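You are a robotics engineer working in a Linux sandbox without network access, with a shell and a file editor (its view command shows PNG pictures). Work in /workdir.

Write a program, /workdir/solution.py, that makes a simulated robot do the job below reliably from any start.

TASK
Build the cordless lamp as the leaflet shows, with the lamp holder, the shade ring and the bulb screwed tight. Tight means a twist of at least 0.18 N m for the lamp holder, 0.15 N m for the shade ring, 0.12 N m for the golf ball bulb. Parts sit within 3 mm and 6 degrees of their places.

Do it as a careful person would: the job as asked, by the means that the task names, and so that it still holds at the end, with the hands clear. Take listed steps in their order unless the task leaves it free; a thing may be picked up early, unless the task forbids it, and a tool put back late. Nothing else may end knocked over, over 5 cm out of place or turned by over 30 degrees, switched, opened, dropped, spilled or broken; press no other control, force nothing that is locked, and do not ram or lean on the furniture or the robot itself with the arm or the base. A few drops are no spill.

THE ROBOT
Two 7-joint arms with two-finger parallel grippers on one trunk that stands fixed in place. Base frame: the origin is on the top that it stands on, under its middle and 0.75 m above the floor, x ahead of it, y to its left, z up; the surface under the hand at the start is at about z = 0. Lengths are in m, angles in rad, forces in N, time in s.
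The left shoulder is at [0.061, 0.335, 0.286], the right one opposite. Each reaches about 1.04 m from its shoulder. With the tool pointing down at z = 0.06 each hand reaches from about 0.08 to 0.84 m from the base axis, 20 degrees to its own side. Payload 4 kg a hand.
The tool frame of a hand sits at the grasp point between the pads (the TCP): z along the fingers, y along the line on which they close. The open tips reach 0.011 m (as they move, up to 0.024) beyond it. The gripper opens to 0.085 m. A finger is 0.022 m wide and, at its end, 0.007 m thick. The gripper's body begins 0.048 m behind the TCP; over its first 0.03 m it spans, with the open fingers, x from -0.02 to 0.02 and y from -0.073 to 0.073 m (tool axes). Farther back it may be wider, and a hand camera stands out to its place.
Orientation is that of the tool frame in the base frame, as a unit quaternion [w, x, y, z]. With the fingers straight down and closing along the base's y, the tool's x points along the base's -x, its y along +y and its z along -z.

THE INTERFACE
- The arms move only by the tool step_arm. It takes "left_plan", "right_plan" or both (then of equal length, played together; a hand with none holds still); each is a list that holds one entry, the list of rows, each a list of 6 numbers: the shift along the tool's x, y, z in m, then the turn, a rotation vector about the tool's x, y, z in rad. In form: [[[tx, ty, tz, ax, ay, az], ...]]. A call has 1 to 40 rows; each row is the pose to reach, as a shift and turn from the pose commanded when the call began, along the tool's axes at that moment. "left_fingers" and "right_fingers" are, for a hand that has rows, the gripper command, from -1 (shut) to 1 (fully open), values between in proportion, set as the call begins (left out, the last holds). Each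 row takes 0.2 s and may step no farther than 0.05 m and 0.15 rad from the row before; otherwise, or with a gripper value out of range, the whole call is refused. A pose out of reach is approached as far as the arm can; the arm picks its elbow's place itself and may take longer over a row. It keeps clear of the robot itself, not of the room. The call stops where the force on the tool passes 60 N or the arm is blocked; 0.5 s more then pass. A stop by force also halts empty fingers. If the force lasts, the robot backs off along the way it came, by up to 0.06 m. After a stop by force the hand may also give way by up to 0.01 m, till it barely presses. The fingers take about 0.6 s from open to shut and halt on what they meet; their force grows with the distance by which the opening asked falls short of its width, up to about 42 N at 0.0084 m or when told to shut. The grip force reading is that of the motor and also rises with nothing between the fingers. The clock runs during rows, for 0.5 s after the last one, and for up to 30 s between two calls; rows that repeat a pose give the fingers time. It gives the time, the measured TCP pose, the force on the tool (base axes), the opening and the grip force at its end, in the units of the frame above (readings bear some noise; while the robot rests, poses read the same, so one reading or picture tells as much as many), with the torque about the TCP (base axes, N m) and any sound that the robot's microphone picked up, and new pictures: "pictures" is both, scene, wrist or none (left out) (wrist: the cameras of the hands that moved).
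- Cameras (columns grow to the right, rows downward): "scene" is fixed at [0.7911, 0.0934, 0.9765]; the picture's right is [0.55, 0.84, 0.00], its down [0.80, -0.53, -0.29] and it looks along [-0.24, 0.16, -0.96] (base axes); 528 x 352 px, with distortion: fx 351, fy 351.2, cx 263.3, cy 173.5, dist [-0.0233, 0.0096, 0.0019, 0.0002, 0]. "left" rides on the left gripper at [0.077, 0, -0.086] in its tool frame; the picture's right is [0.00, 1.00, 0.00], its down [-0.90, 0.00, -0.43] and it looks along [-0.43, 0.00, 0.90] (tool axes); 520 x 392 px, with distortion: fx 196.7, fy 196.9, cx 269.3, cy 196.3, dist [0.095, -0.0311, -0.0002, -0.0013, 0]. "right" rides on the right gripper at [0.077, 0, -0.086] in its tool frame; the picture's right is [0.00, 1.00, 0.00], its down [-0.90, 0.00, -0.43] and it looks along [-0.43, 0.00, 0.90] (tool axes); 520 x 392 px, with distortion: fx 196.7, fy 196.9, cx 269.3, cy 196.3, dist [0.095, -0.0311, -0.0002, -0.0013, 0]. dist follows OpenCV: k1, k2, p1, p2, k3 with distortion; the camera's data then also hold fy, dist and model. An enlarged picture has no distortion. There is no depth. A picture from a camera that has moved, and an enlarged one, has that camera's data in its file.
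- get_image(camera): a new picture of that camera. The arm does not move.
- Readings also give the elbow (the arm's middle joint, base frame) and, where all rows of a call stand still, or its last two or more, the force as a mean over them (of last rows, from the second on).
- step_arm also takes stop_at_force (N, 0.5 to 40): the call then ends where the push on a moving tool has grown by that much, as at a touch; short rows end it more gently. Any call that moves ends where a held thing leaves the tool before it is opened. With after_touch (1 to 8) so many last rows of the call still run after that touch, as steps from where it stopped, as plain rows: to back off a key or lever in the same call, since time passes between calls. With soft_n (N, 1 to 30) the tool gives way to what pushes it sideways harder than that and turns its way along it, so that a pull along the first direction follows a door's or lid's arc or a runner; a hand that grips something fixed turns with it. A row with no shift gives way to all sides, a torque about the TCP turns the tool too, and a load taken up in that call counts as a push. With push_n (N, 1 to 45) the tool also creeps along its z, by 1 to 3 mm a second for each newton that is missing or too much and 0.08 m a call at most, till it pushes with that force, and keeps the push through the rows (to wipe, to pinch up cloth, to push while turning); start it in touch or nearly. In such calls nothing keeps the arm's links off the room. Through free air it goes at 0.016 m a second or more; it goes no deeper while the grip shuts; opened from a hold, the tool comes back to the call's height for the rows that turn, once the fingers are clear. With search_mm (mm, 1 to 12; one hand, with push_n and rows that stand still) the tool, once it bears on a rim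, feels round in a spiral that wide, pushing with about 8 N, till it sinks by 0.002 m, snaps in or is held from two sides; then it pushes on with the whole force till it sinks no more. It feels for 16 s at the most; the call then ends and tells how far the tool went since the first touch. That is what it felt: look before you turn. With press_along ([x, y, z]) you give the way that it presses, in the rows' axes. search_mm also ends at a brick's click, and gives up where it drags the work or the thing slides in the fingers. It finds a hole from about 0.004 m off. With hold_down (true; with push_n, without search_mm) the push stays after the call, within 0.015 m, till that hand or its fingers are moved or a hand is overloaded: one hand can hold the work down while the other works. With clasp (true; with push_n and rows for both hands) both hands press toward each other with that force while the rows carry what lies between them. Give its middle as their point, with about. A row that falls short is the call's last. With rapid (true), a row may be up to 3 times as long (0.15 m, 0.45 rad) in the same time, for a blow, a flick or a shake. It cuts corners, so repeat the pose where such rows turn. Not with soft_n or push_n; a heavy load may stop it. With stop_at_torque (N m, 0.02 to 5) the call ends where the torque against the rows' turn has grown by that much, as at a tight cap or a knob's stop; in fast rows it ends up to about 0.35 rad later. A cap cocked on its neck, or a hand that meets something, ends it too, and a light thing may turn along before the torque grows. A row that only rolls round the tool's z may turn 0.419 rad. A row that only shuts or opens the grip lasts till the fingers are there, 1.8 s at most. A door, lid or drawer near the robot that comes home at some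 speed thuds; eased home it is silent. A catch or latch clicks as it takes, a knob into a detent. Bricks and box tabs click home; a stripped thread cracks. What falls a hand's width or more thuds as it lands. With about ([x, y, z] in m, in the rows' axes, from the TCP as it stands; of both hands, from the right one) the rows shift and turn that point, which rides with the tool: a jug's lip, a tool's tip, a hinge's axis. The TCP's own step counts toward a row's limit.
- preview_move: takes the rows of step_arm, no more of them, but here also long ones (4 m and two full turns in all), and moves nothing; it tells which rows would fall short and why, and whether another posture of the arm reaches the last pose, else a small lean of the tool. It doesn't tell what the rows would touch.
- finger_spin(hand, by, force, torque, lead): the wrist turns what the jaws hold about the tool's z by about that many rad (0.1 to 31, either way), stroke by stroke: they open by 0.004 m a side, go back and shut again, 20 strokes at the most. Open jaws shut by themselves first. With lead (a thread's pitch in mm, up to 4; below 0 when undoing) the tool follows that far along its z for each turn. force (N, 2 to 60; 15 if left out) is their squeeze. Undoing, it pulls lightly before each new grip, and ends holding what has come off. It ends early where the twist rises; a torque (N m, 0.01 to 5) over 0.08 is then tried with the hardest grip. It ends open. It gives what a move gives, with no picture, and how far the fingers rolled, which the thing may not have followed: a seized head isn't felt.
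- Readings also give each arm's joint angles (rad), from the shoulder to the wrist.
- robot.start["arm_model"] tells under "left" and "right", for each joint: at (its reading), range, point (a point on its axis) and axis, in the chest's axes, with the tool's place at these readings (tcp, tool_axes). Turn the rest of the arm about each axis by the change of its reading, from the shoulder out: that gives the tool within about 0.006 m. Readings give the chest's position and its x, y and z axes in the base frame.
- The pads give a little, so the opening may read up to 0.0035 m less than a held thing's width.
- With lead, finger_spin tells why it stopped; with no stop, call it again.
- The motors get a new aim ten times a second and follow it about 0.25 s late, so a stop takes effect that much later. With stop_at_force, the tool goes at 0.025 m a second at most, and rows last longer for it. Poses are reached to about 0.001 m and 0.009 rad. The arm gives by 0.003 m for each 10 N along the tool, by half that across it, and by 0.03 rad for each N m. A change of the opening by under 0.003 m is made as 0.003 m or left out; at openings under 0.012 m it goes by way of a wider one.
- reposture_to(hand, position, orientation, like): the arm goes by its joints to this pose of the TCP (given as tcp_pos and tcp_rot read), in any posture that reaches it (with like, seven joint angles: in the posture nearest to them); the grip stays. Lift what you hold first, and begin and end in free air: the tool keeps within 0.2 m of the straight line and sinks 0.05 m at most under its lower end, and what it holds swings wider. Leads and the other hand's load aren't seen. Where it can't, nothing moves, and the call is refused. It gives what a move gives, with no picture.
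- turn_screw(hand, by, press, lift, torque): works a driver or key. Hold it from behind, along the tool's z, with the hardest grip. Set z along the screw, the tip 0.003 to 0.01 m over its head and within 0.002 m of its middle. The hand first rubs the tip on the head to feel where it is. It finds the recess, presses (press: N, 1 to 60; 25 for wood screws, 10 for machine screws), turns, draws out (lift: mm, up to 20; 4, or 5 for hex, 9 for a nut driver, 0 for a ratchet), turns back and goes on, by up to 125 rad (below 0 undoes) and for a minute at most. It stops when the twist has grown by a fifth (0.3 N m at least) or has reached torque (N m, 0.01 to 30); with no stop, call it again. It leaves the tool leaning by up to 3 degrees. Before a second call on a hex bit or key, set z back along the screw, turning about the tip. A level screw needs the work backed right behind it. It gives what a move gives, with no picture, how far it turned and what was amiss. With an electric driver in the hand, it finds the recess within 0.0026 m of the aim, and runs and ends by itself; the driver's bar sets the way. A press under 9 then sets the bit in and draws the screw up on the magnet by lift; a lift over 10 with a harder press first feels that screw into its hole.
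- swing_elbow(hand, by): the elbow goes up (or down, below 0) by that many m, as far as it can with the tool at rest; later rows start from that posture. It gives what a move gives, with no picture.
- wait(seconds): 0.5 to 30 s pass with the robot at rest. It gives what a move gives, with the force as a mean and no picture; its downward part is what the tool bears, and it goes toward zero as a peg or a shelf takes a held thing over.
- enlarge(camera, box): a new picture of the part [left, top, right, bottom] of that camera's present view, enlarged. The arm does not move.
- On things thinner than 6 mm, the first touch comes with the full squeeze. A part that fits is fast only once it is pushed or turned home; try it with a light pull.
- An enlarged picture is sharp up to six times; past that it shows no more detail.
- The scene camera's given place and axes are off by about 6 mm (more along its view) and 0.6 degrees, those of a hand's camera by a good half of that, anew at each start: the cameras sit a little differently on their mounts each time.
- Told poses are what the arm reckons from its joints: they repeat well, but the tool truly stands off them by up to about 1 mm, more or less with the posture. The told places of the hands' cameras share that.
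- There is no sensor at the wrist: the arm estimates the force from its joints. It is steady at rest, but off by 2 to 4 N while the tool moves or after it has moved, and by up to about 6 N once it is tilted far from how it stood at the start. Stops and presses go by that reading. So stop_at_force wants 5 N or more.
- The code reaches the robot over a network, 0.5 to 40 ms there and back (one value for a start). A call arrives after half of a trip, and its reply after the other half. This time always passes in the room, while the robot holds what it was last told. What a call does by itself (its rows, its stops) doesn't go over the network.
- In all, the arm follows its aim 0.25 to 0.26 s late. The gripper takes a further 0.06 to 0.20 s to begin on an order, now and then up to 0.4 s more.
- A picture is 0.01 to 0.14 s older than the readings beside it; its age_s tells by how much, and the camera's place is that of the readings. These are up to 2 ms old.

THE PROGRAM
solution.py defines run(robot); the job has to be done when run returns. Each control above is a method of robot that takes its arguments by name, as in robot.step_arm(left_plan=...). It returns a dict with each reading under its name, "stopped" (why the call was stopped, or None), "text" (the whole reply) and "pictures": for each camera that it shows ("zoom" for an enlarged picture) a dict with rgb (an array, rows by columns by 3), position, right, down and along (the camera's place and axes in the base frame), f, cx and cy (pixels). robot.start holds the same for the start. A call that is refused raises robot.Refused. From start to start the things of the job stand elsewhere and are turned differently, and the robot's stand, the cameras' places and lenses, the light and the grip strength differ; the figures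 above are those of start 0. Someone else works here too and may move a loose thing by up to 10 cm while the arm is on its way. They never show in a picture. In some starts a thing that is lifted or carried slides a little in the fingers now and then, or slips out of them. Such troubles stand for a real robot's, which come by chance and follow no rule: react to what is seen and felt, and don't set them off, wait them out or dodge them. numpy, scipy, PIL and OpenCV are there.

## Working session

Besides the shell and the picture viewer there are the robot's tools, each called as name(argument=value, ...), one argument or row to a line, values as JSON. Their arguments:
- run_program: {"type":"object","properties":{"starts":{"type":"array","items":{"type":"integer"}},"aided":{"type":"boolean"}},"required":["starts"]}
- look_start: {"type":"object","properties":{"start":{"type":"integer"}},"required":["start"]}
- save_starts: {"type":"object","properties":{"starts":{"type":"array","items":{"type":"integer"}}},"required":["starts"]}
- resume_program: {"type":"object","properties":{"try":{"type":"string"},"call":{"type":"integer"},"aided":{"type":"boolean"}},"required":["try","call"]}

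Start 0 reads:
time_s: 0.0
left_tcp_pos: [0.5314, 0.4015, 0.2623]
left_tcp_rot: [0.0, -0.001, 1.0, 0.0]
left_contact_force: [0.0, 0.0, 0.0]
left_moment: [0.0, 0.0, 0.0]
left_grip_width: 0.0852
left_grasp_force: 0.1
left_joint angles: [0.279, 0.483, 0.681, 1.463, -0.307, 1.304, -2.717]
left_elbow: [0.2531, 0.2821, 0.6569]
right_tcp_pos: [0.3764, -0.0096, 0.2506]
right_tcp_rot: [0.001, 0.001, 1.0, 0.001]
right_contact_force: [0.0, 0.0, 0.0]
right_moment: [0.0, 0.0, 0.0]
right_grip_width: 0.0852
right_grasp_force: 0.1
right_joint angles: [0.764, 0.386, -0.035, 1.564, 0.014, 1.192, 2.339]
right_elbow: [0.1781, -0.2249, 0.676]
chest position: [0.0001, 0.0001, 0.2859]
chest axes: [[1.0, 0.0, 0.0], [0.0, 1.0, 0.0], [0.0, 0.0, 1.0]]
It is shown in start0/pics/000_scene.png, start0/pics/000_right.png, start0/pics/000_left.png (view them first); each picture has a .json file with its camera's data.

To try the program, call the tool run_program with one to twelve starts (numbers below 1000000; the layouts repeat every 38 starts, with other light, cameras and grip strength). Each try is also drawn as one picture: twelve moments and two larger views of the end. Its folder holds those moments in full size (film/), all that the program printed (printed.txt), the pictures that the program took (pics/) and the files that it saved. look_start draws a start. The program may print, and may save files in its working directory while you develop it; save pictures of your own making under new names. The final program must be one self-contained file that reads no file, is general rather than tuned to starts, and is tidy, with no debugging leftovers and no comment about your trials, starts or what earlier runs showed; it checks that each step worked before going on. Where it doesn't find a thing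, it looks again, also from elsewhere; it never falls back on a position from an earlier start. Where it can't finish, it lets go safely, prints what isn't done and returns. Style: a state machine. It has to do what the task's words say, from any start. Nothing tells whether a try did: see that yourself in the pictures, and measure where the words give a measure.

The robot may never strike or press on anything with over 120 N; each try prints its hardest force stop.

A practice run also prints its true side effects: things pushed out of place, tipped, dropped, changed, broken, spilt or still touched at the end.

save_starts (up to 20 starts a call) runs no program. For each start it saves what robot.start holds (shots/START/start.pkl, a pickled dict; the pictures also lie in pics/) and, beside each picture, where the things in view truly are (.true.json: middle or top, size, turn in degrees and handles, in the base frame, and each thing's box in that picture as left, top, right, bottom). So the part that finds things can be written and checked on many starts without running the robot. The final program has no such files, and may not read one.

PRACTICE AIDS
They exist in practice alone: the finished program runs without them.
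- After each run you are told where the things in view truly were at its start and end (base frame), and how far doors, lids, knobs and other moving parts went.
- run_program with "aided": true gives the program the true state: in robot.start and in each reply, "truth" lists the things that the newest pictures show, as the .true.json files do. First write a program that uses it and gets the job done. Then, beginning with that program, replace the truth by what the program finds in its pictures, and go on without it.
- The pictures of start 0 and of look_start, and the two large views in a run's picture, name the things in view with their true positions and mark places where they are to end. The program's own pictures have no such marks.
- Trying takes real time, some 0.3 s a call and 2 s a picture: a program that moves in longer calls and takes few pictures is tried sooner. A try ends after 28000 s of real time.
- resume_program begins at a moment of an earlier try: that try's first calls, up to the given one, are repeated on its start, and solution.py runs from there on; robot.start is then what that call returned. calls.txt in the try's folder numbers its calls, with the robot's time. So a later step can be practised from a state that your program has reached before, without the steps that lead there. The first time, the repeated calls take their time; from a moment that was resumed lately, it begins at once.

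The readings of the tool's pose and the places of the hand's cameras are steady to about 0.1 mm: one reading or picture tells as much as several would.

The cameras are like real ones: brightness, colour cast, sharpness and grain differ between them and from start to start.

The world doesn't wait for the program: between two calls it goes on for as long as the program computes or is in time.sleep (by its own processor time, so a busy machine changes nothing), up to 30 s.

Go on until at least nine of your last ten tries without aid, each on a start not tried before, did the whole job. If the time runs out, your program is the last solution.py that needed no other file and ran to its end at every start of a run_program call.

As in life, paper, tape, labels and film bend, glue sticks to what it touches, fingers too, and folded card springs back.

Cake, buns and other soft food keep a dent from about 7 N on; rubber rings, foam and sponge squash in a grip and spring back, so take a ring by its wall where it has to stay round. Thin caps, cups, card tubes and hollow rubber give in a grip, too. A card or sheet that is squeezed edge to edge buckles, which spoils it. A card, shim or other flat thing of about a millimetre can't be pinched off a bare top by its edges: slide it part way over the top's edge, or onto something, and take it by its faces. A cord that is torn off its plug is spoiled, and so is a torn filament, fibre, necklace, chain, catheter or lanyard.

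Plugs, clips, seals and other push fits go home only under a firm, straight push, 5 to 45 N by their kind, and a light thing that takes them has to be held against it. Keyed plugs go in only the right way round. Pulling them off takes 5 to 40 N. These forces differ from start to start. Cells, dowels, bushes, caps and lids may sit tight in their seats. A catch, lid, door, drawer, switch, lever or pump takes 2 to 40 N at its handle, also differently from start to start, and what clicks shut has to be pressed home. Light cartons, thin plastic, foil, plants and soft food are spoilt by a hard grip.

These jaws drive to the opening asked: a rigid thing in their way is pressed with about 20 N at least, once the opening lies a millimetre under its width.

```bash
cd /workdir; ls -laR . | head -50; cat start0/pics/*.json; nproc; free -g; python3 -c "import cv2, scipy, numpy; print(cv2.__version__, scipy.__version__, numpy.__version__)"; pip list 2>/dev/null
```

```text
.:
total 16
drwxr-xr-x  4 agent agent 4096 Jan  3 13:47 .
drwxr-xr-x 22 root  root  4096 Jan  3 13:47 ..
drwxr-xr-x  2 agent agent 4096 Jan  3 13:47 pics
drwxr-xr-x  3 agent agent 4096 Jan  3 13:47 start0

./pics:
total 8
drwxr-xr-x 2 agent agent 4096 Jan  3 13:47 .
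drwxr-xr-x 4 agent agent 4096 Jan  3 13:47 ..

./start0:
total 12
drwxr-xr-x 3 agent agent 4096 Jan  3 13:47 .
drwxr-xr-x 4 agent agent 4096 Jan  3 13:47 ..
drwxr-xr-x 2 agent agent 4096 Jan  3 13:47 pics

./start0/pics:
total 948
drwxr-xr-x 2 agent agent   4096 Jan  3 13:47 .
drwxr-xr-x 3 agent agent   4096 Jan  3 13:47 ..
-rw-r--r-- 1 agent agent    275 Jan  1  1970 000_left.json
-rw-r--r-- 1 agent agent 304758 Jan  1  1970 000_left.png
-rw-r--r-- 1 agent agent    275 Jan  1  1970 000_right.json
-rw-r--r-- 1 agent agent 312828 Jan  1  1970 000_right.png
-rw-r--r-- 1 agent agent    272 Jan  1  1970 000_scene.json
-rw-r--r-- 1 agent agent 327193 Jan  1  1970 000_scene.png
{"position": [0.4545, 0.4018, 0.3498], "right": [-0.0019, 1.0, -0.0001], "down": [0.9029, 0.0017, 0.4299], "along": [0.4299, 0.0008, -0.9029], "f": 196.7, "cx": 269.3, "cy": 196.3, "fy": 196.9, "dist": [0.095, -0.0311, -0.0002, -0.0013, 0], "model": "radial", "age_s": 0.039}{"position": [0.2999, -0.0094, 0.3363], "right": [0.0021, 1.0, 0.0018], "down": [0.9026, -0.0027, 0.4306], "along": [0.4306, 0.0007, -0.9026], "f": 196.7, "cx": 269.3, "cy": 196.3, "fy": 196.9, "dist": [0.095, -0.0311, -0.0002, -0.0013, 0], "model": "radial", "age_s": 0.042}{"position": [0.7911, 0.0934, 0.9765], "right": [0.5494, 0.8355, 0.0], "down": [0.7999, -0.526, -0.2889], "along": [-0.2414, 0.1587, -0.9574], "f": 351.0, "cx": 263.3, "cy": 173.5, "fy": 351.2, "dist": [-0.0233, 0.0096, 0.0019, 0.0002, 0], "model": "radial", "age_s": 0.1}2
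               total        used        free      shared  buff/cache   available
Mem:               3           0           3           0           0           3
Swap:              0           0           0
4.12.0 1.16.1 2.3.5
```

View /workdir/start0/pics/000_scene.png

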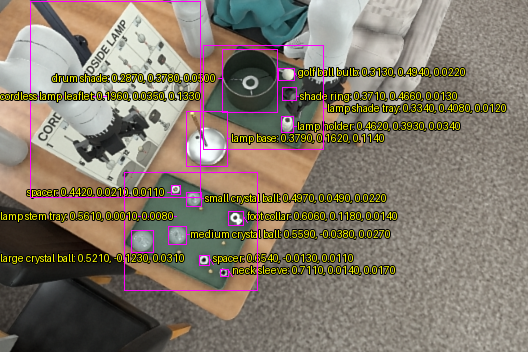

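View /workdir/start0/pics/000_right.png

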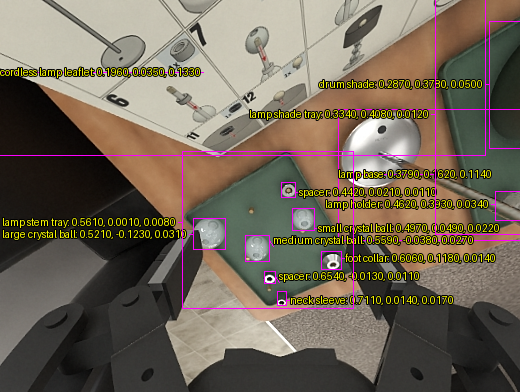

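View /workdir/start0/pics/000_left.png

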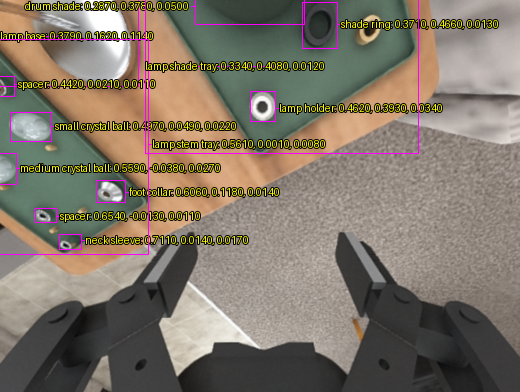

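save_starts(
  starts=[0,1,2,3,4,5,6,7,8,9,10,11,12,13,14,15,16,17,18,19],
)

```text
shots/0: start.pkl, pics/000_scene.true.json, pics/000_right.true.json, pics/000_left.true.json
shots/1: start.pkl, pics/000_scene.true.json, pics/000_right.true.json, pics/000_left.true.json
shots/2: start.pkl, pics/000_scene.true.json, pics/000_right.true.json, pics/000_left.true.json
shots/3: start.pkl, pics/000_scene.true.json, pics/000_right.true.json, pics/000_left.true.json
shots/4: start.pkl, pics/000_scene.true.json, pics/000_right.true.json, pics/000_left.true.json
shots/5: start.pkl, pics/000_scene.true.json, pics/000_right.true.json, pics/000_left.true.json
shots/6: start.pkl, pics/000_scene.true.json, pics/000_right.true.json, pics/000_left.true.json
shots/7: start.pkl, pics/000_scene.true.json, pics/000_right.true.json, pics/000_left.true.json
start 8: the simulator could not run this start; take another
shots/9: start.pkl, pics/000_scene.true.json, pics/000_right.true.json, pics/000_left.true.json
shots/10: start.pkl, pics/000_scene.true.json, pics/000_right.true.json, pics/000_left.true.json
shots/11: start.pkl, pics/000_scene.true.json, pics/000_right.true.json, pics/000_left.true.json
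shots/12: start.pkl, pics/000_scene.true.json, pics/000_right.true.json, pics/000_left.true.json
shots/13: start.pkl, pics/000_scene.true.json, pics/000_right.true.json, pics/000_left.true.json
shots/14: start.pkl, pics/000_scene.true.json, pics/000_right.true.json, pics/000_left.true.json
shots/15: start.pkl, pics/000_scene.true.json, pics/000_right.true.json, pics/000_left.true.json
shots/16: start.pkl, pics/000_scene.true.json, pics/000_right.true.json, pics/000_left.true.json
shots/17: start.pkl, pics/000_scene.true.json, pics/000_right.true.json, pics/000_left.true.json
shots/18: start.pkl, pics/000_scene.true.json, pics/000_right.true.json, pics/000_left.true.json
shots/19: start.pkl, pics/000_scene.true.json, pics/000_right.true.json, pics/000_left.true.json
```

look_start(
  start=1,
)

```text
time_s: 0.0
left_tcp_pos: [0.4294, 0.4953, 0.2663]
left_tcp_rot: [0.0, -0.001, 1.0, -0.001]
left_contact_force: [0.0, 0.0, 0.0]
left_moment: [0.0, 0.0, 0.0]
left_grip_width: 0.0851
left_grasp_force: 0.0
left_joint angles: [0.054, 0.297, 0.63, 1.693, -0.185, 1.213, -2.52]
left_elbow: [0.187, 0.3299, 0.687]
right_tcp_pos: [0.3762, 0.0167, 0.3155]
right_tcp_rot: [0.0, 0.001, 1.0, 0.001]
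right_contact_force: [0.0, 0.0, 0.0]
right_moment: [0.0, 0.0, 0.0]
right_grip_width: 0.0851
right_grasp_force: 0.2
right_joint angles: [0.829, 0.386, 0.003, 1.347, -0.002, 1.408, 2.314]
right_elbow: [0.171, -0.217, 0.676]
chest position: [0.0002, 0.0001, 0.2858]
chest axes: [[1.0, 0.0, 0.0], [0.0, 1.0, 0.0], [0.0, 0.0, 1.0]]
pictures: runs/002_start1/pics/000_scene.png, runs/002_start1/pics/000_right.png, runs/002_start1/pics/000_left.png
```

```bash
cd /workdir; ls -R shots/0 runs; cat shots/0/pics/000_scene.true.json; python3 -c "
import pickle
d=pickle.load(open('shots/0/start.pkl','rb'))
for k,v in d.items():
    if k=='pictures':
        for c,p in v.items(): print(c,{a:(b if a!='rgb' else b.shape) for a,b in p.items()})
    else: print(k,v)
"
```

```text
runs:
002_start1

runs/002_start1:
pics

runs/002_start1/pics:
000_left.json
000_left.png
000_right.json
000_right.png
000_scene.json
000_scene.png

shots/0:
pics
start.pkl

shots/0/pics:
000_left.json
000_left.png
000_left.true.json
000_right.json
000_right.png
000_right.true.json
000_scene.json
000_scene.png
000_scene.true.json
{"time_s": 0.0, "things": [{"name": "lamp base", "centre": [0.379, 0.162, 0.114], "size": [0.12, 0.12, 0.228], "yaw": -77.0, "tilt": 0, "foot_top_z": [0.0, 0.228], "box": [186, 111, 227, 166]}, {"name": "foot collar", "centre": [0.606, 0.118, 0.014], "size": [0.04, 0.04, 0.018], "yaw": 122.0, "tilt": 0, "foot_top_z": [0.005, 0.023], "box": [228, 211, 243, 225]}, {"name": "large crystal ball", "centre": [0.521, -0.123, 0.031], "size": [0.056, 0.056, 0.052], "yaw": -3.0, "tilt": 0, "foot_top_z": [0.005, 0.057], "box": [131, 230, 153, 252]}, {"name": "spacer", "centre": [0.654, -0.013, 0.011], "size": [0.024, 0.024, 0.012], "yaw": -53.0, "tilt": 0, "foot_top_z": [0.005, 0.017], "box": [199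, 255, 209, 265]}, {"name": "medium crystal ball", "centre": [0.559, -0.038, 0.027], "size": [0.048, 0.048, 0.043], "yaw": 119.0, "tilt": 0, "foot_top_z": [0.005, 0.048], "box": [168, 226, 186, 244]}, {"name": "spacer", "centre": [0.442, 0.021, 0.011], "size": [0.024, 0.024, 0.012], "yaw": 122.0, "tilt": 0, "foot_top_z": [0.005, 0.017], "box": [171, 185, 180, 194]}, {"name": "small crystal ball", "centre": [0.497, 0.049, 0.022], "size": [0.04, 0.04, 0.034], "yaw": -94.0, "tilt": 0, "foot_top_z": [0.005, 0.039], "box": [186, 192, 201, 206]}, {"name": "neck sleeve", "centre": [0.711, 0.014, 0.017], "size": [0.019, 0.019, 0.024], "yaw": -153.0, "tilt": 0, "foot_top_z": [0.005, 0.029], "box": [220, 269, 228, 276]}, {"name": "drum shade", "centre": [0.287, 0.378, 0.05], "size": [0.16, 0.161, 0.09], "yaw": 122.0, "tilt": 0, "foot_top_z": [0.005, 0.095], "box": [222, 49, 277, 112]}, {"name": "lamp holder", "centre": [0.462, 0.393, 0.034], "size": [0.035, 0.035, 0.058], "yaw": 122.0, "tilt": 0, "foot_top_z": [0.005, 0.063], "box": [281, 116, 293, 132]}, {"name": "shade ring", "centre": [0.371, 0.466, 0.013], "size": [0.04, 0.04, 0.015], "yaw": -161.0, "tilt": 0, "foot_top_z": [0.005, 0.02], "box": [282, 87, 296, 100]}, {"name": "golf ball bulb", "centre": [0.313, 0.494, 0.022], "size": [0.035, 0.035, 0.05], "yaw": -59.0, "tilt": 90, "foot_top_z": [0.002, 0.043], "box": [278, 68, 294, 80]}, {"name": "cordless lamp leaflet", "centre": [0.196, 0.035, 0.133], "size": [0.42, 0.193, 0.265], "yaw": 121.0, "tilt": 0, "foot_top_z": [0.0, 0.265], "box": [30, 1, 200, 197]}, {"name": "lamp stem tray", "centre": [0.561, 0.001, 0.008], "size": [0.23, 0.3, 0.015], "yaw": 122.0, "tilt": 0, "foot_top_z": [0.0, 0.015], "box": [124, 172, 257, 290]}, {"name": "lamp shade tray", "centre": [0.334, 0.408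, 0.012], "size": [0.26, 0.32, 0.023], "yaw": 122.0, "tilt": 0, "foot_top_z": [0.0, 0.023], "box": [203, 45, 323, 149]}]}stopped None
text time_s: 0.0
left_tcp_pos: [0.5314, 0.4015, 0.2623]
left_tcp_rot: [0.0, -0.001, 1.0, 0.0]
left_contact_force: [0.0, 0.0, 0.0]
left_moment: [0.0, 0.0, 0.0]
left_grip_width: 0.0852
left_grasp_force: 0.1
left_joint angles: [0.279, 0.483, 0.681, 1.463, -0.307, 1.304, -2.717]
left_elbow: [0.2531, 0.2821, 0.6569]
right_tcp_pos: [0.3764, -0.0096, 0.2506]
right_tcp_rot: [0.001, 0.001, 1.0, 0.001]
right_contact_force: [0.0, 0.0, 0.0]
right_moment: [0.0, 0.0, 0.0]
right_grip_width: 0.0852
right_grasp_force: 0.1
right_joint angles: [0.764, 0.386, -0.035, 1.564, 0.014, 1.192, 2.339]
right_elbow: [0.1781, -0.2249, 0.676]
chest position: [0.0001, 0.0001, 0.2859]
chest axes: [[1.0, 0.0, 0.0], [0.0, 1.0, 0.0], [0.0, 0.0, 1.0]]
time_s 0.0
left_tcp_pos [0.5314, 0.4015, 0.2623]
left_tcp_rot [0.0, -0.001, 1.0, 0.0]
left_contact_force [0.0, 0.0, 0.0]
left_moment [0.0, 0.0, 0.0]
left_grip_width 0.0852
left_grasp_force 0.1
left_joint angles [0.279, 0.483, 0.681, 1.463, -0.307, 1.304, -2.717]
left_elbow [0.2531, 0.2821, 0.6569]
right_tcp_pos [0.3764, -0.0096, 0.2506]
right_tcp_rot [0.001, 0.001, 1.0, 0.001]
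right_contact_force [0.0, 0.0, 0.0]
right_moment [0.0, 0.0, 0.0]
right_grip_width 0.0852
right_grasp_force 0.1
right_joint angles [0.764, 0.386, -0.035, 1.564, 0.014, 1.192, 2.339]
right_elbow [0.1781, -0.2249, 0.676]
chest position [0.0001, 0.0001, 0.2859]
chest axes [[1.0, 0.0, 0.0], [0.0, 1.0, 0.0], [0.0, 0.0, 1.0]]
scene {'position': array([0.7911, 0.0934, 0.9765]), 'right': array([0.5494, 0.8355, 0.    ]), 'down': array([ 0.7999, -0.526 , -0.2889]), 'along': array([-0.2414,  0.1587, -0.9574]), 'f': 351.0, 'cx': 263.3, 'cy': 173.5, 'fy': 351.2, 'dist': array([-0.0233,  0.0096,  0.0019,  0.0002,  0.    ]), 'model': 'radial', 'age_s': 0.1, 'rgb': (352, 528, 3)}
right {'position': array([ 0.2999, -0.0094,  0.3363]), 'right': array([0.0021, 1.    , 0.0018]), 'down': array([ 0.9026, -0.0027,  0.4306]), 'along': array([ 4.306e-01,  7.000e-04, -9.026e-01]), 'f': 196.7, 'cx': 269.3, 'cy': 196.3, 'fy': 196.9, 'dist': array([ 0.095 , -0.0311, -0.0002, -0.0013,  0.    ]), 'model': 'radial', 'age_s': 0.042, 'rgb': (392, 520, 3)}
left {'position': array([0.4545, 0.4018, 0.3498]), 'right': array([-1.9e-03,  1.0e+00, -1.0e-04]), 'down': array([0.9029, 0.0017, 0.4299]), 'along': array([ 4.299e-01,  8.000e-04, -9.029e-01]), 'f': 196.7, 'cx': 269.3, 'cy': 196.3, 'fy': 196.9, 'dist': array([ 0.095 , -0.0311, -0.0002, -0.0013,  0.    ]), 'model': 'radial', 'age_s': 0.039, 'rgb': (392, 520, 3)}
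arm_model {'left': {'at': [0.27873, 0.48276, 0.68085, 1.46328, -0.30788, 1.30394, -2.71695], 'range': [[-3.05433, 3.05433], [-2.19911, 2.19911], [-3.05433, 3.05433], [0.03491, 2.53073], [-3.05433, 3.05433], [-2.04204, 2.04204], [-3.05433, 3.05433]], 'point': [[0.06, 0.33, -0.1283], [0.0615, 0.3352, 0.0], [0.1571, 0.3144, 0.1864], [0.2531, 0.2818, 0.3709], [0.4381, 0.3594, 0.3141], [0.5312, 0.4016, 0.2862], [0.5313, 0.4014, 0.1187]], 'axis': [[0.0, 0.0, -1.0], [0.2752, 0.9614, 0.0], [0.4463, -0.1277, 0.8857], [-0.3222, 0.9004, 0.2922], [0.878, 0.3997, -0.2635], [-0.4144, 0.9101, -0.0001], [0.0003, 0.0, -1.0]], 'slides': [False, False, False, False, False, False, False], 'tcp': [0.5313, 0.4014, -0.0233], 'tool_axes': [[-1.0, -0.0026, -0.0003], [-0.0026, 1.0, 0.0], [0.0003, 0.0, -1.0]]}, 'right': {'at': [0.76411, 0.38519, -0.03473, 1.56312, 0.01361, 1.19154, 2.33892], 'range': [[-3.05433, 3.05433], [-2.19911, 2.19911], [-3.05433, 3.05433], [0.03491, 2.53073], [-3.05433, 3.05433], [-2.04204, 2.04204], [-3.05433, 3.05433]], 'point': [[0.06, -0.33, -0.1283], [0.0637, -0.3339, 0.0], [0.1252, -0.2838, 0.195], [0.1777, -0.2246, 0.39], [0.308, -0.081, 0.3133], [0.3764, -0.0101, 0.2743], [0.3764, -0.0097, 0.1068]], 'axis': [[0.0, 0.0, 1.0], [-0.6919, 0.722, 0.0], [-0.2714, -0.26, -0.9267], [-0.7147, 0.6993, 0.0131], [-0.6467, -0.6678, 0.3685], [-0.7182, 0.6958, 0.0005], [-0.001, -0.0017, 1.0]], 'slides': [False, False, False, False, False, False, False], 'tcp': [0.3765, -0.0095, -0.0352], 'tool_axes': [[-1.0, 0.0013, -0.001], [0.0013, 1.0, 0.0017], [0.001, 0.0017, -1.0]]}}
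```

save_starts(
  starts=[20,21,22,23,24,25,26,27,28,29,30,31,32,33,34,35,36,37],
)

```text
shots/20: start.pkl, pics/000_scene.true.json, pics/000_right.true.json, pics/000_left.true.json
shots/21: start.pkl, pics/000_scene.true.json, pics/000_right.true.json, pics/000_left.true.json
shots/22: start.pkl, pics/000_scene.true.json, pics/000_right.true.json, pics/000_left.true.json
shots/23: start.pkl, pics/000_scene.true.json, pics/000_right.true.json, pics/000_left.true.json
shots/24: start.pkl, pics/000_scene.true.json, pics/000_right.true.json, pics/000_left.true.json
shots/25: start.pkl, pics/000_scene.true.json, pics/000_right.true.json, pics/000_left.true.json
shots/26: start.pkl, pics/000_scene.true.json, pics/000_right.true.json, pics/000_left.true.json
shots/27: start.pkl, pics/000_scene.true.json, pics/000_right.true.json, pics/000_left.true.json
shots/28: start.pkl, pics/000_scene.true.json, pics/000_right.true.json, pics/000_left.true.json
shots/29: start.pkl, pics/000_scene.true.json, pics/000_right.true.json, pics/000_left.true.json
shots/30: start.pkl, pics/000_scene.true.json, pics/000_right.true.json, pics/000_left.true.json
shots/31: start.pkl, pics/000_scene.true.json, pics/000_right.true.json, pics/000_left.true.json
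shots/32: start.pkl, pics/000_scene.true.json, pics/000_right.true.json, pics/000_left.true.json
shots/33: start.pkl, pics/000_scene.true.json, pics/000_right.true.json, pics/000_left.true.json
shots/34: start.pkl, pics/000_scene.true.json, pics/000_right.true.json, pics/000_left.true.json
shots/35: start.pkl, pics/000_scene.true.json, pics/000_right.true.json, pics/000_left.true.json
shots/36: start.pkl, pics/000_scene.true.json, pics/000_right.true.json, pics/000_left.true.json
shots/37: start.pkl, pics/000_scene.true.json, pics/000_right.true.json, pics/000_left.true.json
```

```bash
cd /workdir; mkdir -p v; cat > mont.py <<'E'
import cv2, numpy as np, sys, os
def mont(files, out, cols=3, scale=1.0, labels=None):
    ims=[]
    for i,f in enumerate(files):
        im=cv2.imread(f) if isinstance(f,str) else f
        im=cv2.resize(im,None,fx=scale,fy=scale,interpolation=cv2.INTER_CUBIC)
        lab=labels[i] if labels else (f[-30:] if isinstance(f,str) else str(i))
        cv2.putText(im,lab,(3,14),cv2.FONT_HERSHEY_SIMPLEX,0.45,(0,255,255),1)
        ims.append(im)
    H=max(i.shape[0] for i in ims);W=max(i.shape[1] for i in ims)
    rows=(len(ims)+cols-1)//cols
    M=np.zeros((rows*H,cols*W,3),np.uint8)
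    for i,im in enumerate(ims):
        r,c=divmod(i,cols);M[r*H:r*H+im.shape[0],c*W:c*W+im.shape[1]]=im
    cv2.imwrite(out,M)
if __name__=='__main__':
    mont(sys.argv[4:],sys.argv[1],int(sys.argv[2]),float(sys.argv[3]))
E
python3 mont.py v/a.png 3 1 $(for i in 0 1 2 3 4 5 6 7 9 10 11 12; do echo shots/$i/pics/000_scene.png; done)
python3 mont.py v/b.png 3 1 $(for i in 13 14 15 16 17 18 19 20 21 22 23 24; do echo shots/$i/pics/000_scene.png; done)
python3 - <<'E'
import json,glob,pickle
for s in range(38):
    try: 
        th={}
        for c in ['scene','left','right']:
            for t in json.load(open(f'shots/{s}/pics/000_{c}.true.json'))['things']:
                th[(t['name'],tuple(t['centre']))]=t
    except Exception as e: continue
    d=pickle.load(open(f'shots/{s}/start.pkl','rb'))
    print('==',s,d['left_tcp_pos'],d['right_tcp_pos'],d['pictures']['scene']['position'], d['chest position'])
    if s<8:
      for t in th.values(): print('  ',t['name'],t['centre'],t['size'],t['yaw'],t['tilt'],t['foot_top_z'])
E
```

```text
== 0 [0.5314, 0.4015, 0.2623] [0.3764, -0.0096, 0.2506] [0.7911 0.0934 0.9765] [0.0001, 0.0001, 0.2859]
   lamp base [0.379, 0.162, 0.114] [0.12, 0.12, 0.228] -77.0 0 [0.0, 0.228]
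   foot collar [0.606, 0.118, 0.014] [0.04, 0.04, 0.018] 122.0 0 [0.005, 0.023]
   large crystal ball [0.521, -0.123, 0.031] [0.056, 0.056, 0.052] -3.0 0 [0.005, 0.057]
   spacer [0.654, -0.013, 0.011] [0.024, 0.024, 0.012] -53.0 0 [0.005, 0.017]
   medium crystal ball [0.559, -0.038, 0.027] [0.048, 0.048, 0.043] 119.0 0 [0.005, 0.048]
   spacer [0.442, 0.021, 0.011] [0.024, 0.024, 0.012] 122.0 0 [0.005, 0.017]
   small crystal ball [0.497, 0.049, 0.022] [0.04, 0.04, 0.034] -94.0 0 [0.005, 0.039]
   neck sleeve [0.711, 0.014, 0.017] [0.019, 0.019, 0.024] -153.0 0 [0.005, 0.029]
   drum shade [0.287, 0.378, 0.05] [0.16, 0.161, 0.09] 122.0 0 [0.005, 0.095]
   lamp holder [0.462, 0.393, 0.034] [0.035, 0.035, 0.058] 122.0 0 [0.005, 0.063]
   shade ring [0.371, 0.466, 0.013] [0.04, 0.04, 0.015] -161.0 0 [0.005, 0.02]
   golf ball bulb [0.313, 0.494, 0.022] [0.035, 0.035, 0.05] -59.0 90 [0.002, 0.043]
   cordless lamp leaflet [0.196, 0.035, 0.133] [0.42, 0.193, 0.265] 121.0 0 [0.0, 0.265]
   lamp stem tray [0.561, 0.001, 0.008] [0.23, 0.3, 0.015] 122.0 0 [0.0, 0.015]
   lamp shade tray [0.334, 0.408, 0.012] [0.26, 0.32, 0.023] 122.0 0 [0.0, 0.023]
== 1 [0.4294, 0.4953, 0.2663] [0.3762, 0.0167, 0.3155] [0.582  0.3944 1.0183] [0.0002, 0.0001, 0.2858]
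   lamp base [0.437, 0.277, 0.114] [0.12, 0.12, 0.228] -133.0 0 [0.0, 0.228]
   foot collar [0.611, 0.257, 0.014] [0.04, 0.04, 0.018] 136.0 0 [0.005, 0.023]
   large crystal ball [0.534, 0.068, 0.031] [0.056, 0.056, 0.052] 136.0 0 [0.005, 0.057]
   spacer [0.642, 0.165, 0.011] [0.024, 0.024, 0.012] -8.0 0 [0.005, 0.017]
   medium crystal ball [0.584, -0.006, 0.027] [0.048, 0.048, 0.043] -148.0 0 [0.005, 0.048]
   spacer [0.476, 0.123, 0.011] [0.024, 0.024, 0.012] 136.0 0 [0.005, 0.017]
   small crystal ball [0.514, 0.164, 0.022] [0.04, 0.04, 0.034] 69.0 0 [0.005, 0.039]
   neck sleeve [0.697, 0.181, 0.017] [0.019, 0.019, 0.024] 86.0 0 [0.005, 0.029]
   drum shade [0.237, 0.43, 0.05] [0.16, 0.161, 0.09] 136.0 0 [0.005, 0.095]
   lamp holder [0.402, 0.487, 0.034] [0.035, 0.035, 0.058] 136.0 0 [0.005, 0.063]
   shade ring [0.357, 0.536, 0.013] [0.04, 0.04, 0.015] -53.0 0 [0.005, 0.02]
   golf ball bulb [0.276, 0.555, 0.023] [0.035, 0.035, 0.05] -139.0 95 [-0.004, 0.05]
   cordless lamp leaflet [0.209, 0.076, 0.133] [0.42, 0.193, 0.265] 132.0 0 [0.0, 0.265]
   lamp shade tray [0.275, 0.47, 0.012] [0.26, 0.32, 0.023] 136.0 0 [0.0, 0.023]
   lamp stem tray [0.596, 0.133, 0.008] [0.23, 0.3, 0.015] 136.0 0 [0.0, 0.015]
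== 2 [0.3948, 0.3736, 0.3443] [0.513, -0.4731, 0.2994] [0.7725 0.481  1.2133] [0.0001, -0.0002, 0.2858]
   lamp base [0.46, 0.26, 0.114] [0.12, 0.12, 0.228] 103.0 0 [0.0, 0.228]
   foot collar [0.654, 0.213, 0.014] [0.04, 0.04, 0.018] 129.0 0 [0.005, 0.023]
   large crystal ball [0.605, -0.023, 0.031] [0.056, 0.056, 0.052] 70.0 0 [0.005, 0.057]
   spacer [0.718, 0.137, 0.011] [0.024, 0.024, 0.012] 169.0 0 [0.005, 0.017]
   medium crystal ball [0.655, 0.121, 0.027] [0.048, 0.048, 0.043] 126.0 0 [0.005, 0.048]
   spacer [0.503, 0.099, 0.011] [0.024, 0.024, 0.012] 129.0 0 [0.005, 0.017]
   small crystal ball [0.604, 0.175, 0.022] [0.04, 0.04, 0.034] 46.0 0 [0.005, 0.039]
   neck sleeve [0.698, 0.08, 0.017] [0.019, 0.019, 0.024] 142.0 0 [0.005, 0.029]
   drum shade [0.288, 0.435, 0.05] [0.16, 0.161, 0.09] -171.0 0 [0.005, 0.095]
   lamp holder [0.478, 0.482, 0.034] [0.035, 0.035, 0.058] 131.0 0 [0.005, 0.063]
   shade ring [0.412, 0.58, 0.013] [0.04, 0.04, 0.015] 146.0 0 [0.005, 0.02]
   golf ball bulb [0.375, 0.649, 0.023] [0.035, 0.035, 0.05] 171.0 91 [-0.001, 0.046]
   storm peg [0.606, -0.626, 0.243] [0.076, 0.022, 0.016] -150.0 0 [0.235, 0.251]
   storm peg [0.644, -0.673, 0.243] [0.076, 0.022, 0.016] -135.0 0 [0.235, 0.251]
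   parcel label [0.607, -0.626, 0.125] [0.076, 0.114, 0.0] -141.0 0 [0.125, 0.126]
   peg tray [0.662, -0.696, 0.237] [0.13, 0.26, 0.014] -141.0 0 [0.23, 0.244]
== 3 [0.4977, 0.5284, 0.3026] [0.4938, -0.5231, 0.2629] [ 1.3258 -0.2207  0.8426] [0.0002, 0.0, 0.2858]
   lamp base [0.466, 0.222, 0.114] [0.12, 0.12, 0.228] 24.0 0 [0.0, 0.228]
   foot collar [0.621, 0.123, 0.014] [0.04, 0.04, 0.018] 121.0 0 [0.005, 0.023]
   large crystal ball [0.481, -0.072, 0.031] [0.056, 0.056, 0.052] -107.0 0 [0.005, 0.057]
   spacer [0.674, 0.026, 0.011] [0.024, 0.024, 0.012] 131.0 0 [0.005, 0.017]
   medium crystal ball [0.582, -0.042, 0.027] [0.048, 0.048, 0.043] -164.0 0 [0.005, 0.048]
   spacer [0.457, 0.028, 0.011] [0.024, 0.024, 0.012] 121.0 0 [0.005, 0.017]
   small crystal ball [0.544, 0.058, 0.022] [0.04, 0.04, 0.034] 121.0 0 [0.005, 0.039]
   neck sleeve [0.682, -0.075, 0.012] [0.019, 0.019, 0.024] -169.0 0 [0.0, 0.024]
   drum shade [0.298, 0.395, 0.05] [0.16, 0.161, 0.09] 64.0 0 [0.005, 0.095]
   lamp holder [0.491, 0.394, 0.034] [0.035, 0.035, 0.058] 121.0 0 [0.005, 0.063]
   shade ring [0.449, 0.462, 0.013] [0.04, 0.04, 0.015] 121.0 0 [0.005, 0.02]
   golf ball bulb [0.386, 0.552, 0.022] [0.035, 0.035, 0.05] -48.0 90 [0.001, 0.043]
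   storm peg [0.47, -0.703, 0.243] [0.076, 0.022, 0.016] -158.0 0 [0.235, 0.251]
   parcel label [0.471, -0.704, 0.125] [0.076, 0.114, 0.0] -149.0 0 [0.125, 0.126]
   peg tray [0.517, -0.78, 0.237] [0.13, 0.26, 0.014] -149.0 0 [0.23, 0.244]
   label feeder [0.484, -0.726, 0.088] [0.12, 0.118, 0.075] -149.0 0 [0.05, 0.125]
== 4 [0.4589, -0.0368, 0.3598] [0.1689, -0.6628, 0.326] [ 0.3724 -0.7914  1.0149] [0.0001, 0.0001, 0.2857]
   lamp base [0.49, -0.403, 0.114] [0.12, 0.12, 0.228] 1.0 0 [0.0, 0.228]
   foot collar [0.451, -0.605, 0.014] [0.04, 0.04, 0.018] 39.0 0 [0.005, 0.023]
   large crystal ball [0.21, -0.528, 0.031] [0.056, 0.056, 0.052] 117.0 0 [0.005, 0.057]
   spacer [0.315, -0.688, 0.011] [0.024, 0.024, 0.012] -174.0 0 [0.005, 0.017]
   medium crystal ball [0.324, -0.597, 0.027] [0.048, 0.048, 0.043] 82.0 0 [0.005, 0.048]
   spacer [0.336, -0.454, 0.011] [0.024, 0.024, 0.012] 39.0 0 [0.005, 0.017]
   small crystal ball [0.377, -0.536, 0.022] [0.04, 0.04, 0.034] 39.0 0 [0.005, 0.039]
   neck sleeve [0.404, -0.678, 0.017] [0.019, 0.019, 0.024] -82.0 0 [0.005, 0.029]
   drum shade [0.693, -0.255, 0.05] [0.16, 0.161, 0.09] 63.0 0 [0.005, 0.095]
   lamp holder [0.707, -0.421, 0.034] [0.035, 0.035, 0.058] 36.0 0 [0.005, 0.063]
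   shade ring [0.772, -0.374, 0.013] [0.04, 0.04, 0.015] 36.0 0 [0.005, 0.02]
   golf ball bulb [0.836, -0.327, 0.032] [0.035, 0.035, 0.05] 36.0 0 [0.007, 0.057]
   cordless lamp leaflet [0.369, -0.152, 0.133] [0.42, 0.193, 0.265] 33.0 0 [0.0, 0.265]
   lamp stem tray [0.33, -0.574, 0.008] [0.23, 0.3, 0.015] 39.0 0 [0.0, 0.015]
== 5 [0.3911, 0.4893, 0.3534] [0.3746, 0.0299, 0.3506] [0.6362 0.4169 1.0347] [-0.0, -0.0, 0.2858]
   lamp base [0.393, 0.227, 0.114] [0.12, 0.12, 0.228] -162.0 0 [0.0, 0.228]
   foot collar [0.609, 0.246, 0.014] [0.04, 0.04, 0.018] 137.0 0 [0.005, 0.023]
   large crystal ball [0.534, 0.056, 0.031] [0.056, 0.056, 0.052] 137.0 0 [0.005, 0.057]
   spacer [0.723, 0.14, 0.011] [0.024, 0.024, 0.012] 137.0 0 [0.005, 0.017]
   medium crystal ball [0.674, 0.102, 0.027] [0.048, 0.048, 0.043] -95.0 0 [0.005, 0.048]
   spacer [0.476, 0.11, 0.011] [0.024, 0.024, 0.012] 137.0 0 [0.005, 0.017]
   small crystal ball [0.585, 0.163, 0.022] [0.04, 0.04, 0.034] 4.0 0 [0.005, 0.039]
   neck sleeve [0.8, 0.129, 0.012] [0.019, 0.019, 0.024] 171.0 0 [0.0, 0.024]
   drum shade [0.239, 0.444, 0.05] [0.16, 0.161, 0.09] 38.0 0 [0.005, 0.095]
   lamp holder [0.403, 0.472, 0.034] [0.035, 0.035, 0.058] 136.0 0 [0.005, 0.063]
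   shade ring [0.34, 0.541, 0.013] [0.04, 0.04, 0.015] -157.0 0 [0.005, 0.02]
   golf ball bulb [0.288, 0.583, 0.032] [0.035, 0.035, 0.05] 136.0 0 [0.007, 0.057]
   cordless lamp leaflet [0.221, 0.084, 0.133] [0.42, 0.193, 0.265] 135.0 0 [0.0, 0.265]
   lamp shade tray [0.276, 0.455, 0.012] [0.26, 0.32, 0.023] 136.0 0 [0.0, 0.023]
   lamp stem tray [0.596, 0.121, 0.008] [0.23, 0.3, 0.015] 137.0 0 [0.0, 0.015]
== 6 [0.5001, 0.5117, 0.3078] [0.3757, -0.0217, 0.3264] [0.7876 0.1843 0.9828] [-0.0002, -0.0001, 0.2855]
   lamp base [0.446, 0.233, 0.114] [0.12, 0.12, 0.228] -112.0 0 [0.0, 0.228]
   foot collar [0.642, 0.202, 0.014] [0.04, 0.04, 0.018] 131.0 0 [0.005, 0.023]
   large crystal ball [0.563, 0.042, 0.031] [0.056, 0.056, 0.052] -51.0 0 [0.005, 0.057]
   spacer [0.677, 0.092, 0.011] [0.024, 0.024, 0.012] -17.0 0 [0.005, 0.017]
   medium crystal ball [0.576, -0.046, 0.027] [0.048, 0.048, 0.043] -64.0 0 [0.005, 0.048]
   spacer [0.494, 0.082, 0.011] [0.024, 0.024, 0.012] 131.0 0 [0.005, 0.017]
   small crystal ball [0.593, 0.16, 0.022] [0.04, 0.04, 0.034] -33.0 0 [0.005, 0.039]
   neck sleeve [0.711, 0.176, 0.017] [0.019, 0.019, 0.024] -15.0 0 [0.005, 0.029]
   drum shade [0.274, 0.423, 0.05] [0.16, 0.161, 0.09] -115.0 0 [0.005, 0.095]
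   lamp holder [0.454, 0.457, 0.034] [0.035, 0.035, 0.058] 134.0 0 [0.005, 0.063]
   shade ring [0.421, 0.507, 0.013] [0.04, 0.04, 0.015] -111.0 0 [0.005, 0.02]
   golf ball bulb [0.317, 0.598, 0.024] [0.035, 0.035, 0.05] -43.0 91 [0.006, 0.043]
   cordless lamp leaflet [0.241, 0.061, 0.133] [0.42, 0.193, 0.265] 125.0 0 [0.0, 0.265]
   lamp shade tray [0.327, 0.446, 0.012] [0.26, 0.32, 0.023] 134.0 0 [0.0, 0.023]
   lamp stem tray [0.614, 0.08, 0.008] [0.23, 0.3, 0.015] 131.0 0 [0.0, 0.015]
== 7 [0.5392, -0.0678, 0.3194] [0.3583, -0.5548, 0.2522] [ 0.8106 -0.5308  1.3446] [0.0001, 0.0001, 0.2858]
   lamp base [0.384, -0.321, 0.114] [0.12, 0.12, 0.228] 60.0 0 [0.0, 0.228]
   foot collar [0.373, -0.509, 0.014] [0.04, 0.04, 0.018] 52.0 0 [0.005, 0.023]
   large crystal ball [0.162, -0.43, 0.031] [0.056, 0.056, 0.052] 175.0 0 [0.005, 0.057]
   spacer [0.278, -0.607, 0.011] [0.024, 0.024, 0.012] -27.0 0 [0.005, 0.017]
   medium crystal ball [0.102, -0.505, 0.027] [0.048, 0.048, 0.043] 65.0 0 [0.005, 0.048]
   spacer [0.227, -0.387, 0.011] [0.024, 0.024, 0.012] 52.0 0 [0.005, 0.017]
   small crystal ball [0.26, -0.466, 0.022] [0.04, 0.04, 0.034] -131.0 0 [0.005, 0.039]
   neck sleeve [0.284, -0.699, 0.012] [0.019, 0.019, 0.024] -134.0 0 [0.0, 0.024]
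   drum shade [0.549, -0.095, 0.05] [0.16, 0.161, 0.09] 50.0 0 [0.005, 0.095]
   lamp holder [0.582, -0.279, 0.034] [0.035, 0.035, 0.058] 52.0 0 [0.005, 0.063]
   shade ring [0.632, -0.216, 0.013] [0.04, 0.04, 0.015] 52.0 0 [0.005, 0.02]
   golf ball bulb [0.689, -0.122, 0.023] [0.035, 0.035, 0.05] -136.0 90 [0.005, 0.04]
   lamp stem tray [0.248, -0.506, 0.008] [0.23, 0.3, 0.015] 52.0 0 [0.0, 0.015]
   lamp shade tray [0.553, -0.155, 0.012] [0.26, 0.32, 0.023] 52.0 0 [0.0, 0.023]Traceback (most recent call last):
  File "<stdin>", line 12, in <module>
KeyError: 'size'
```

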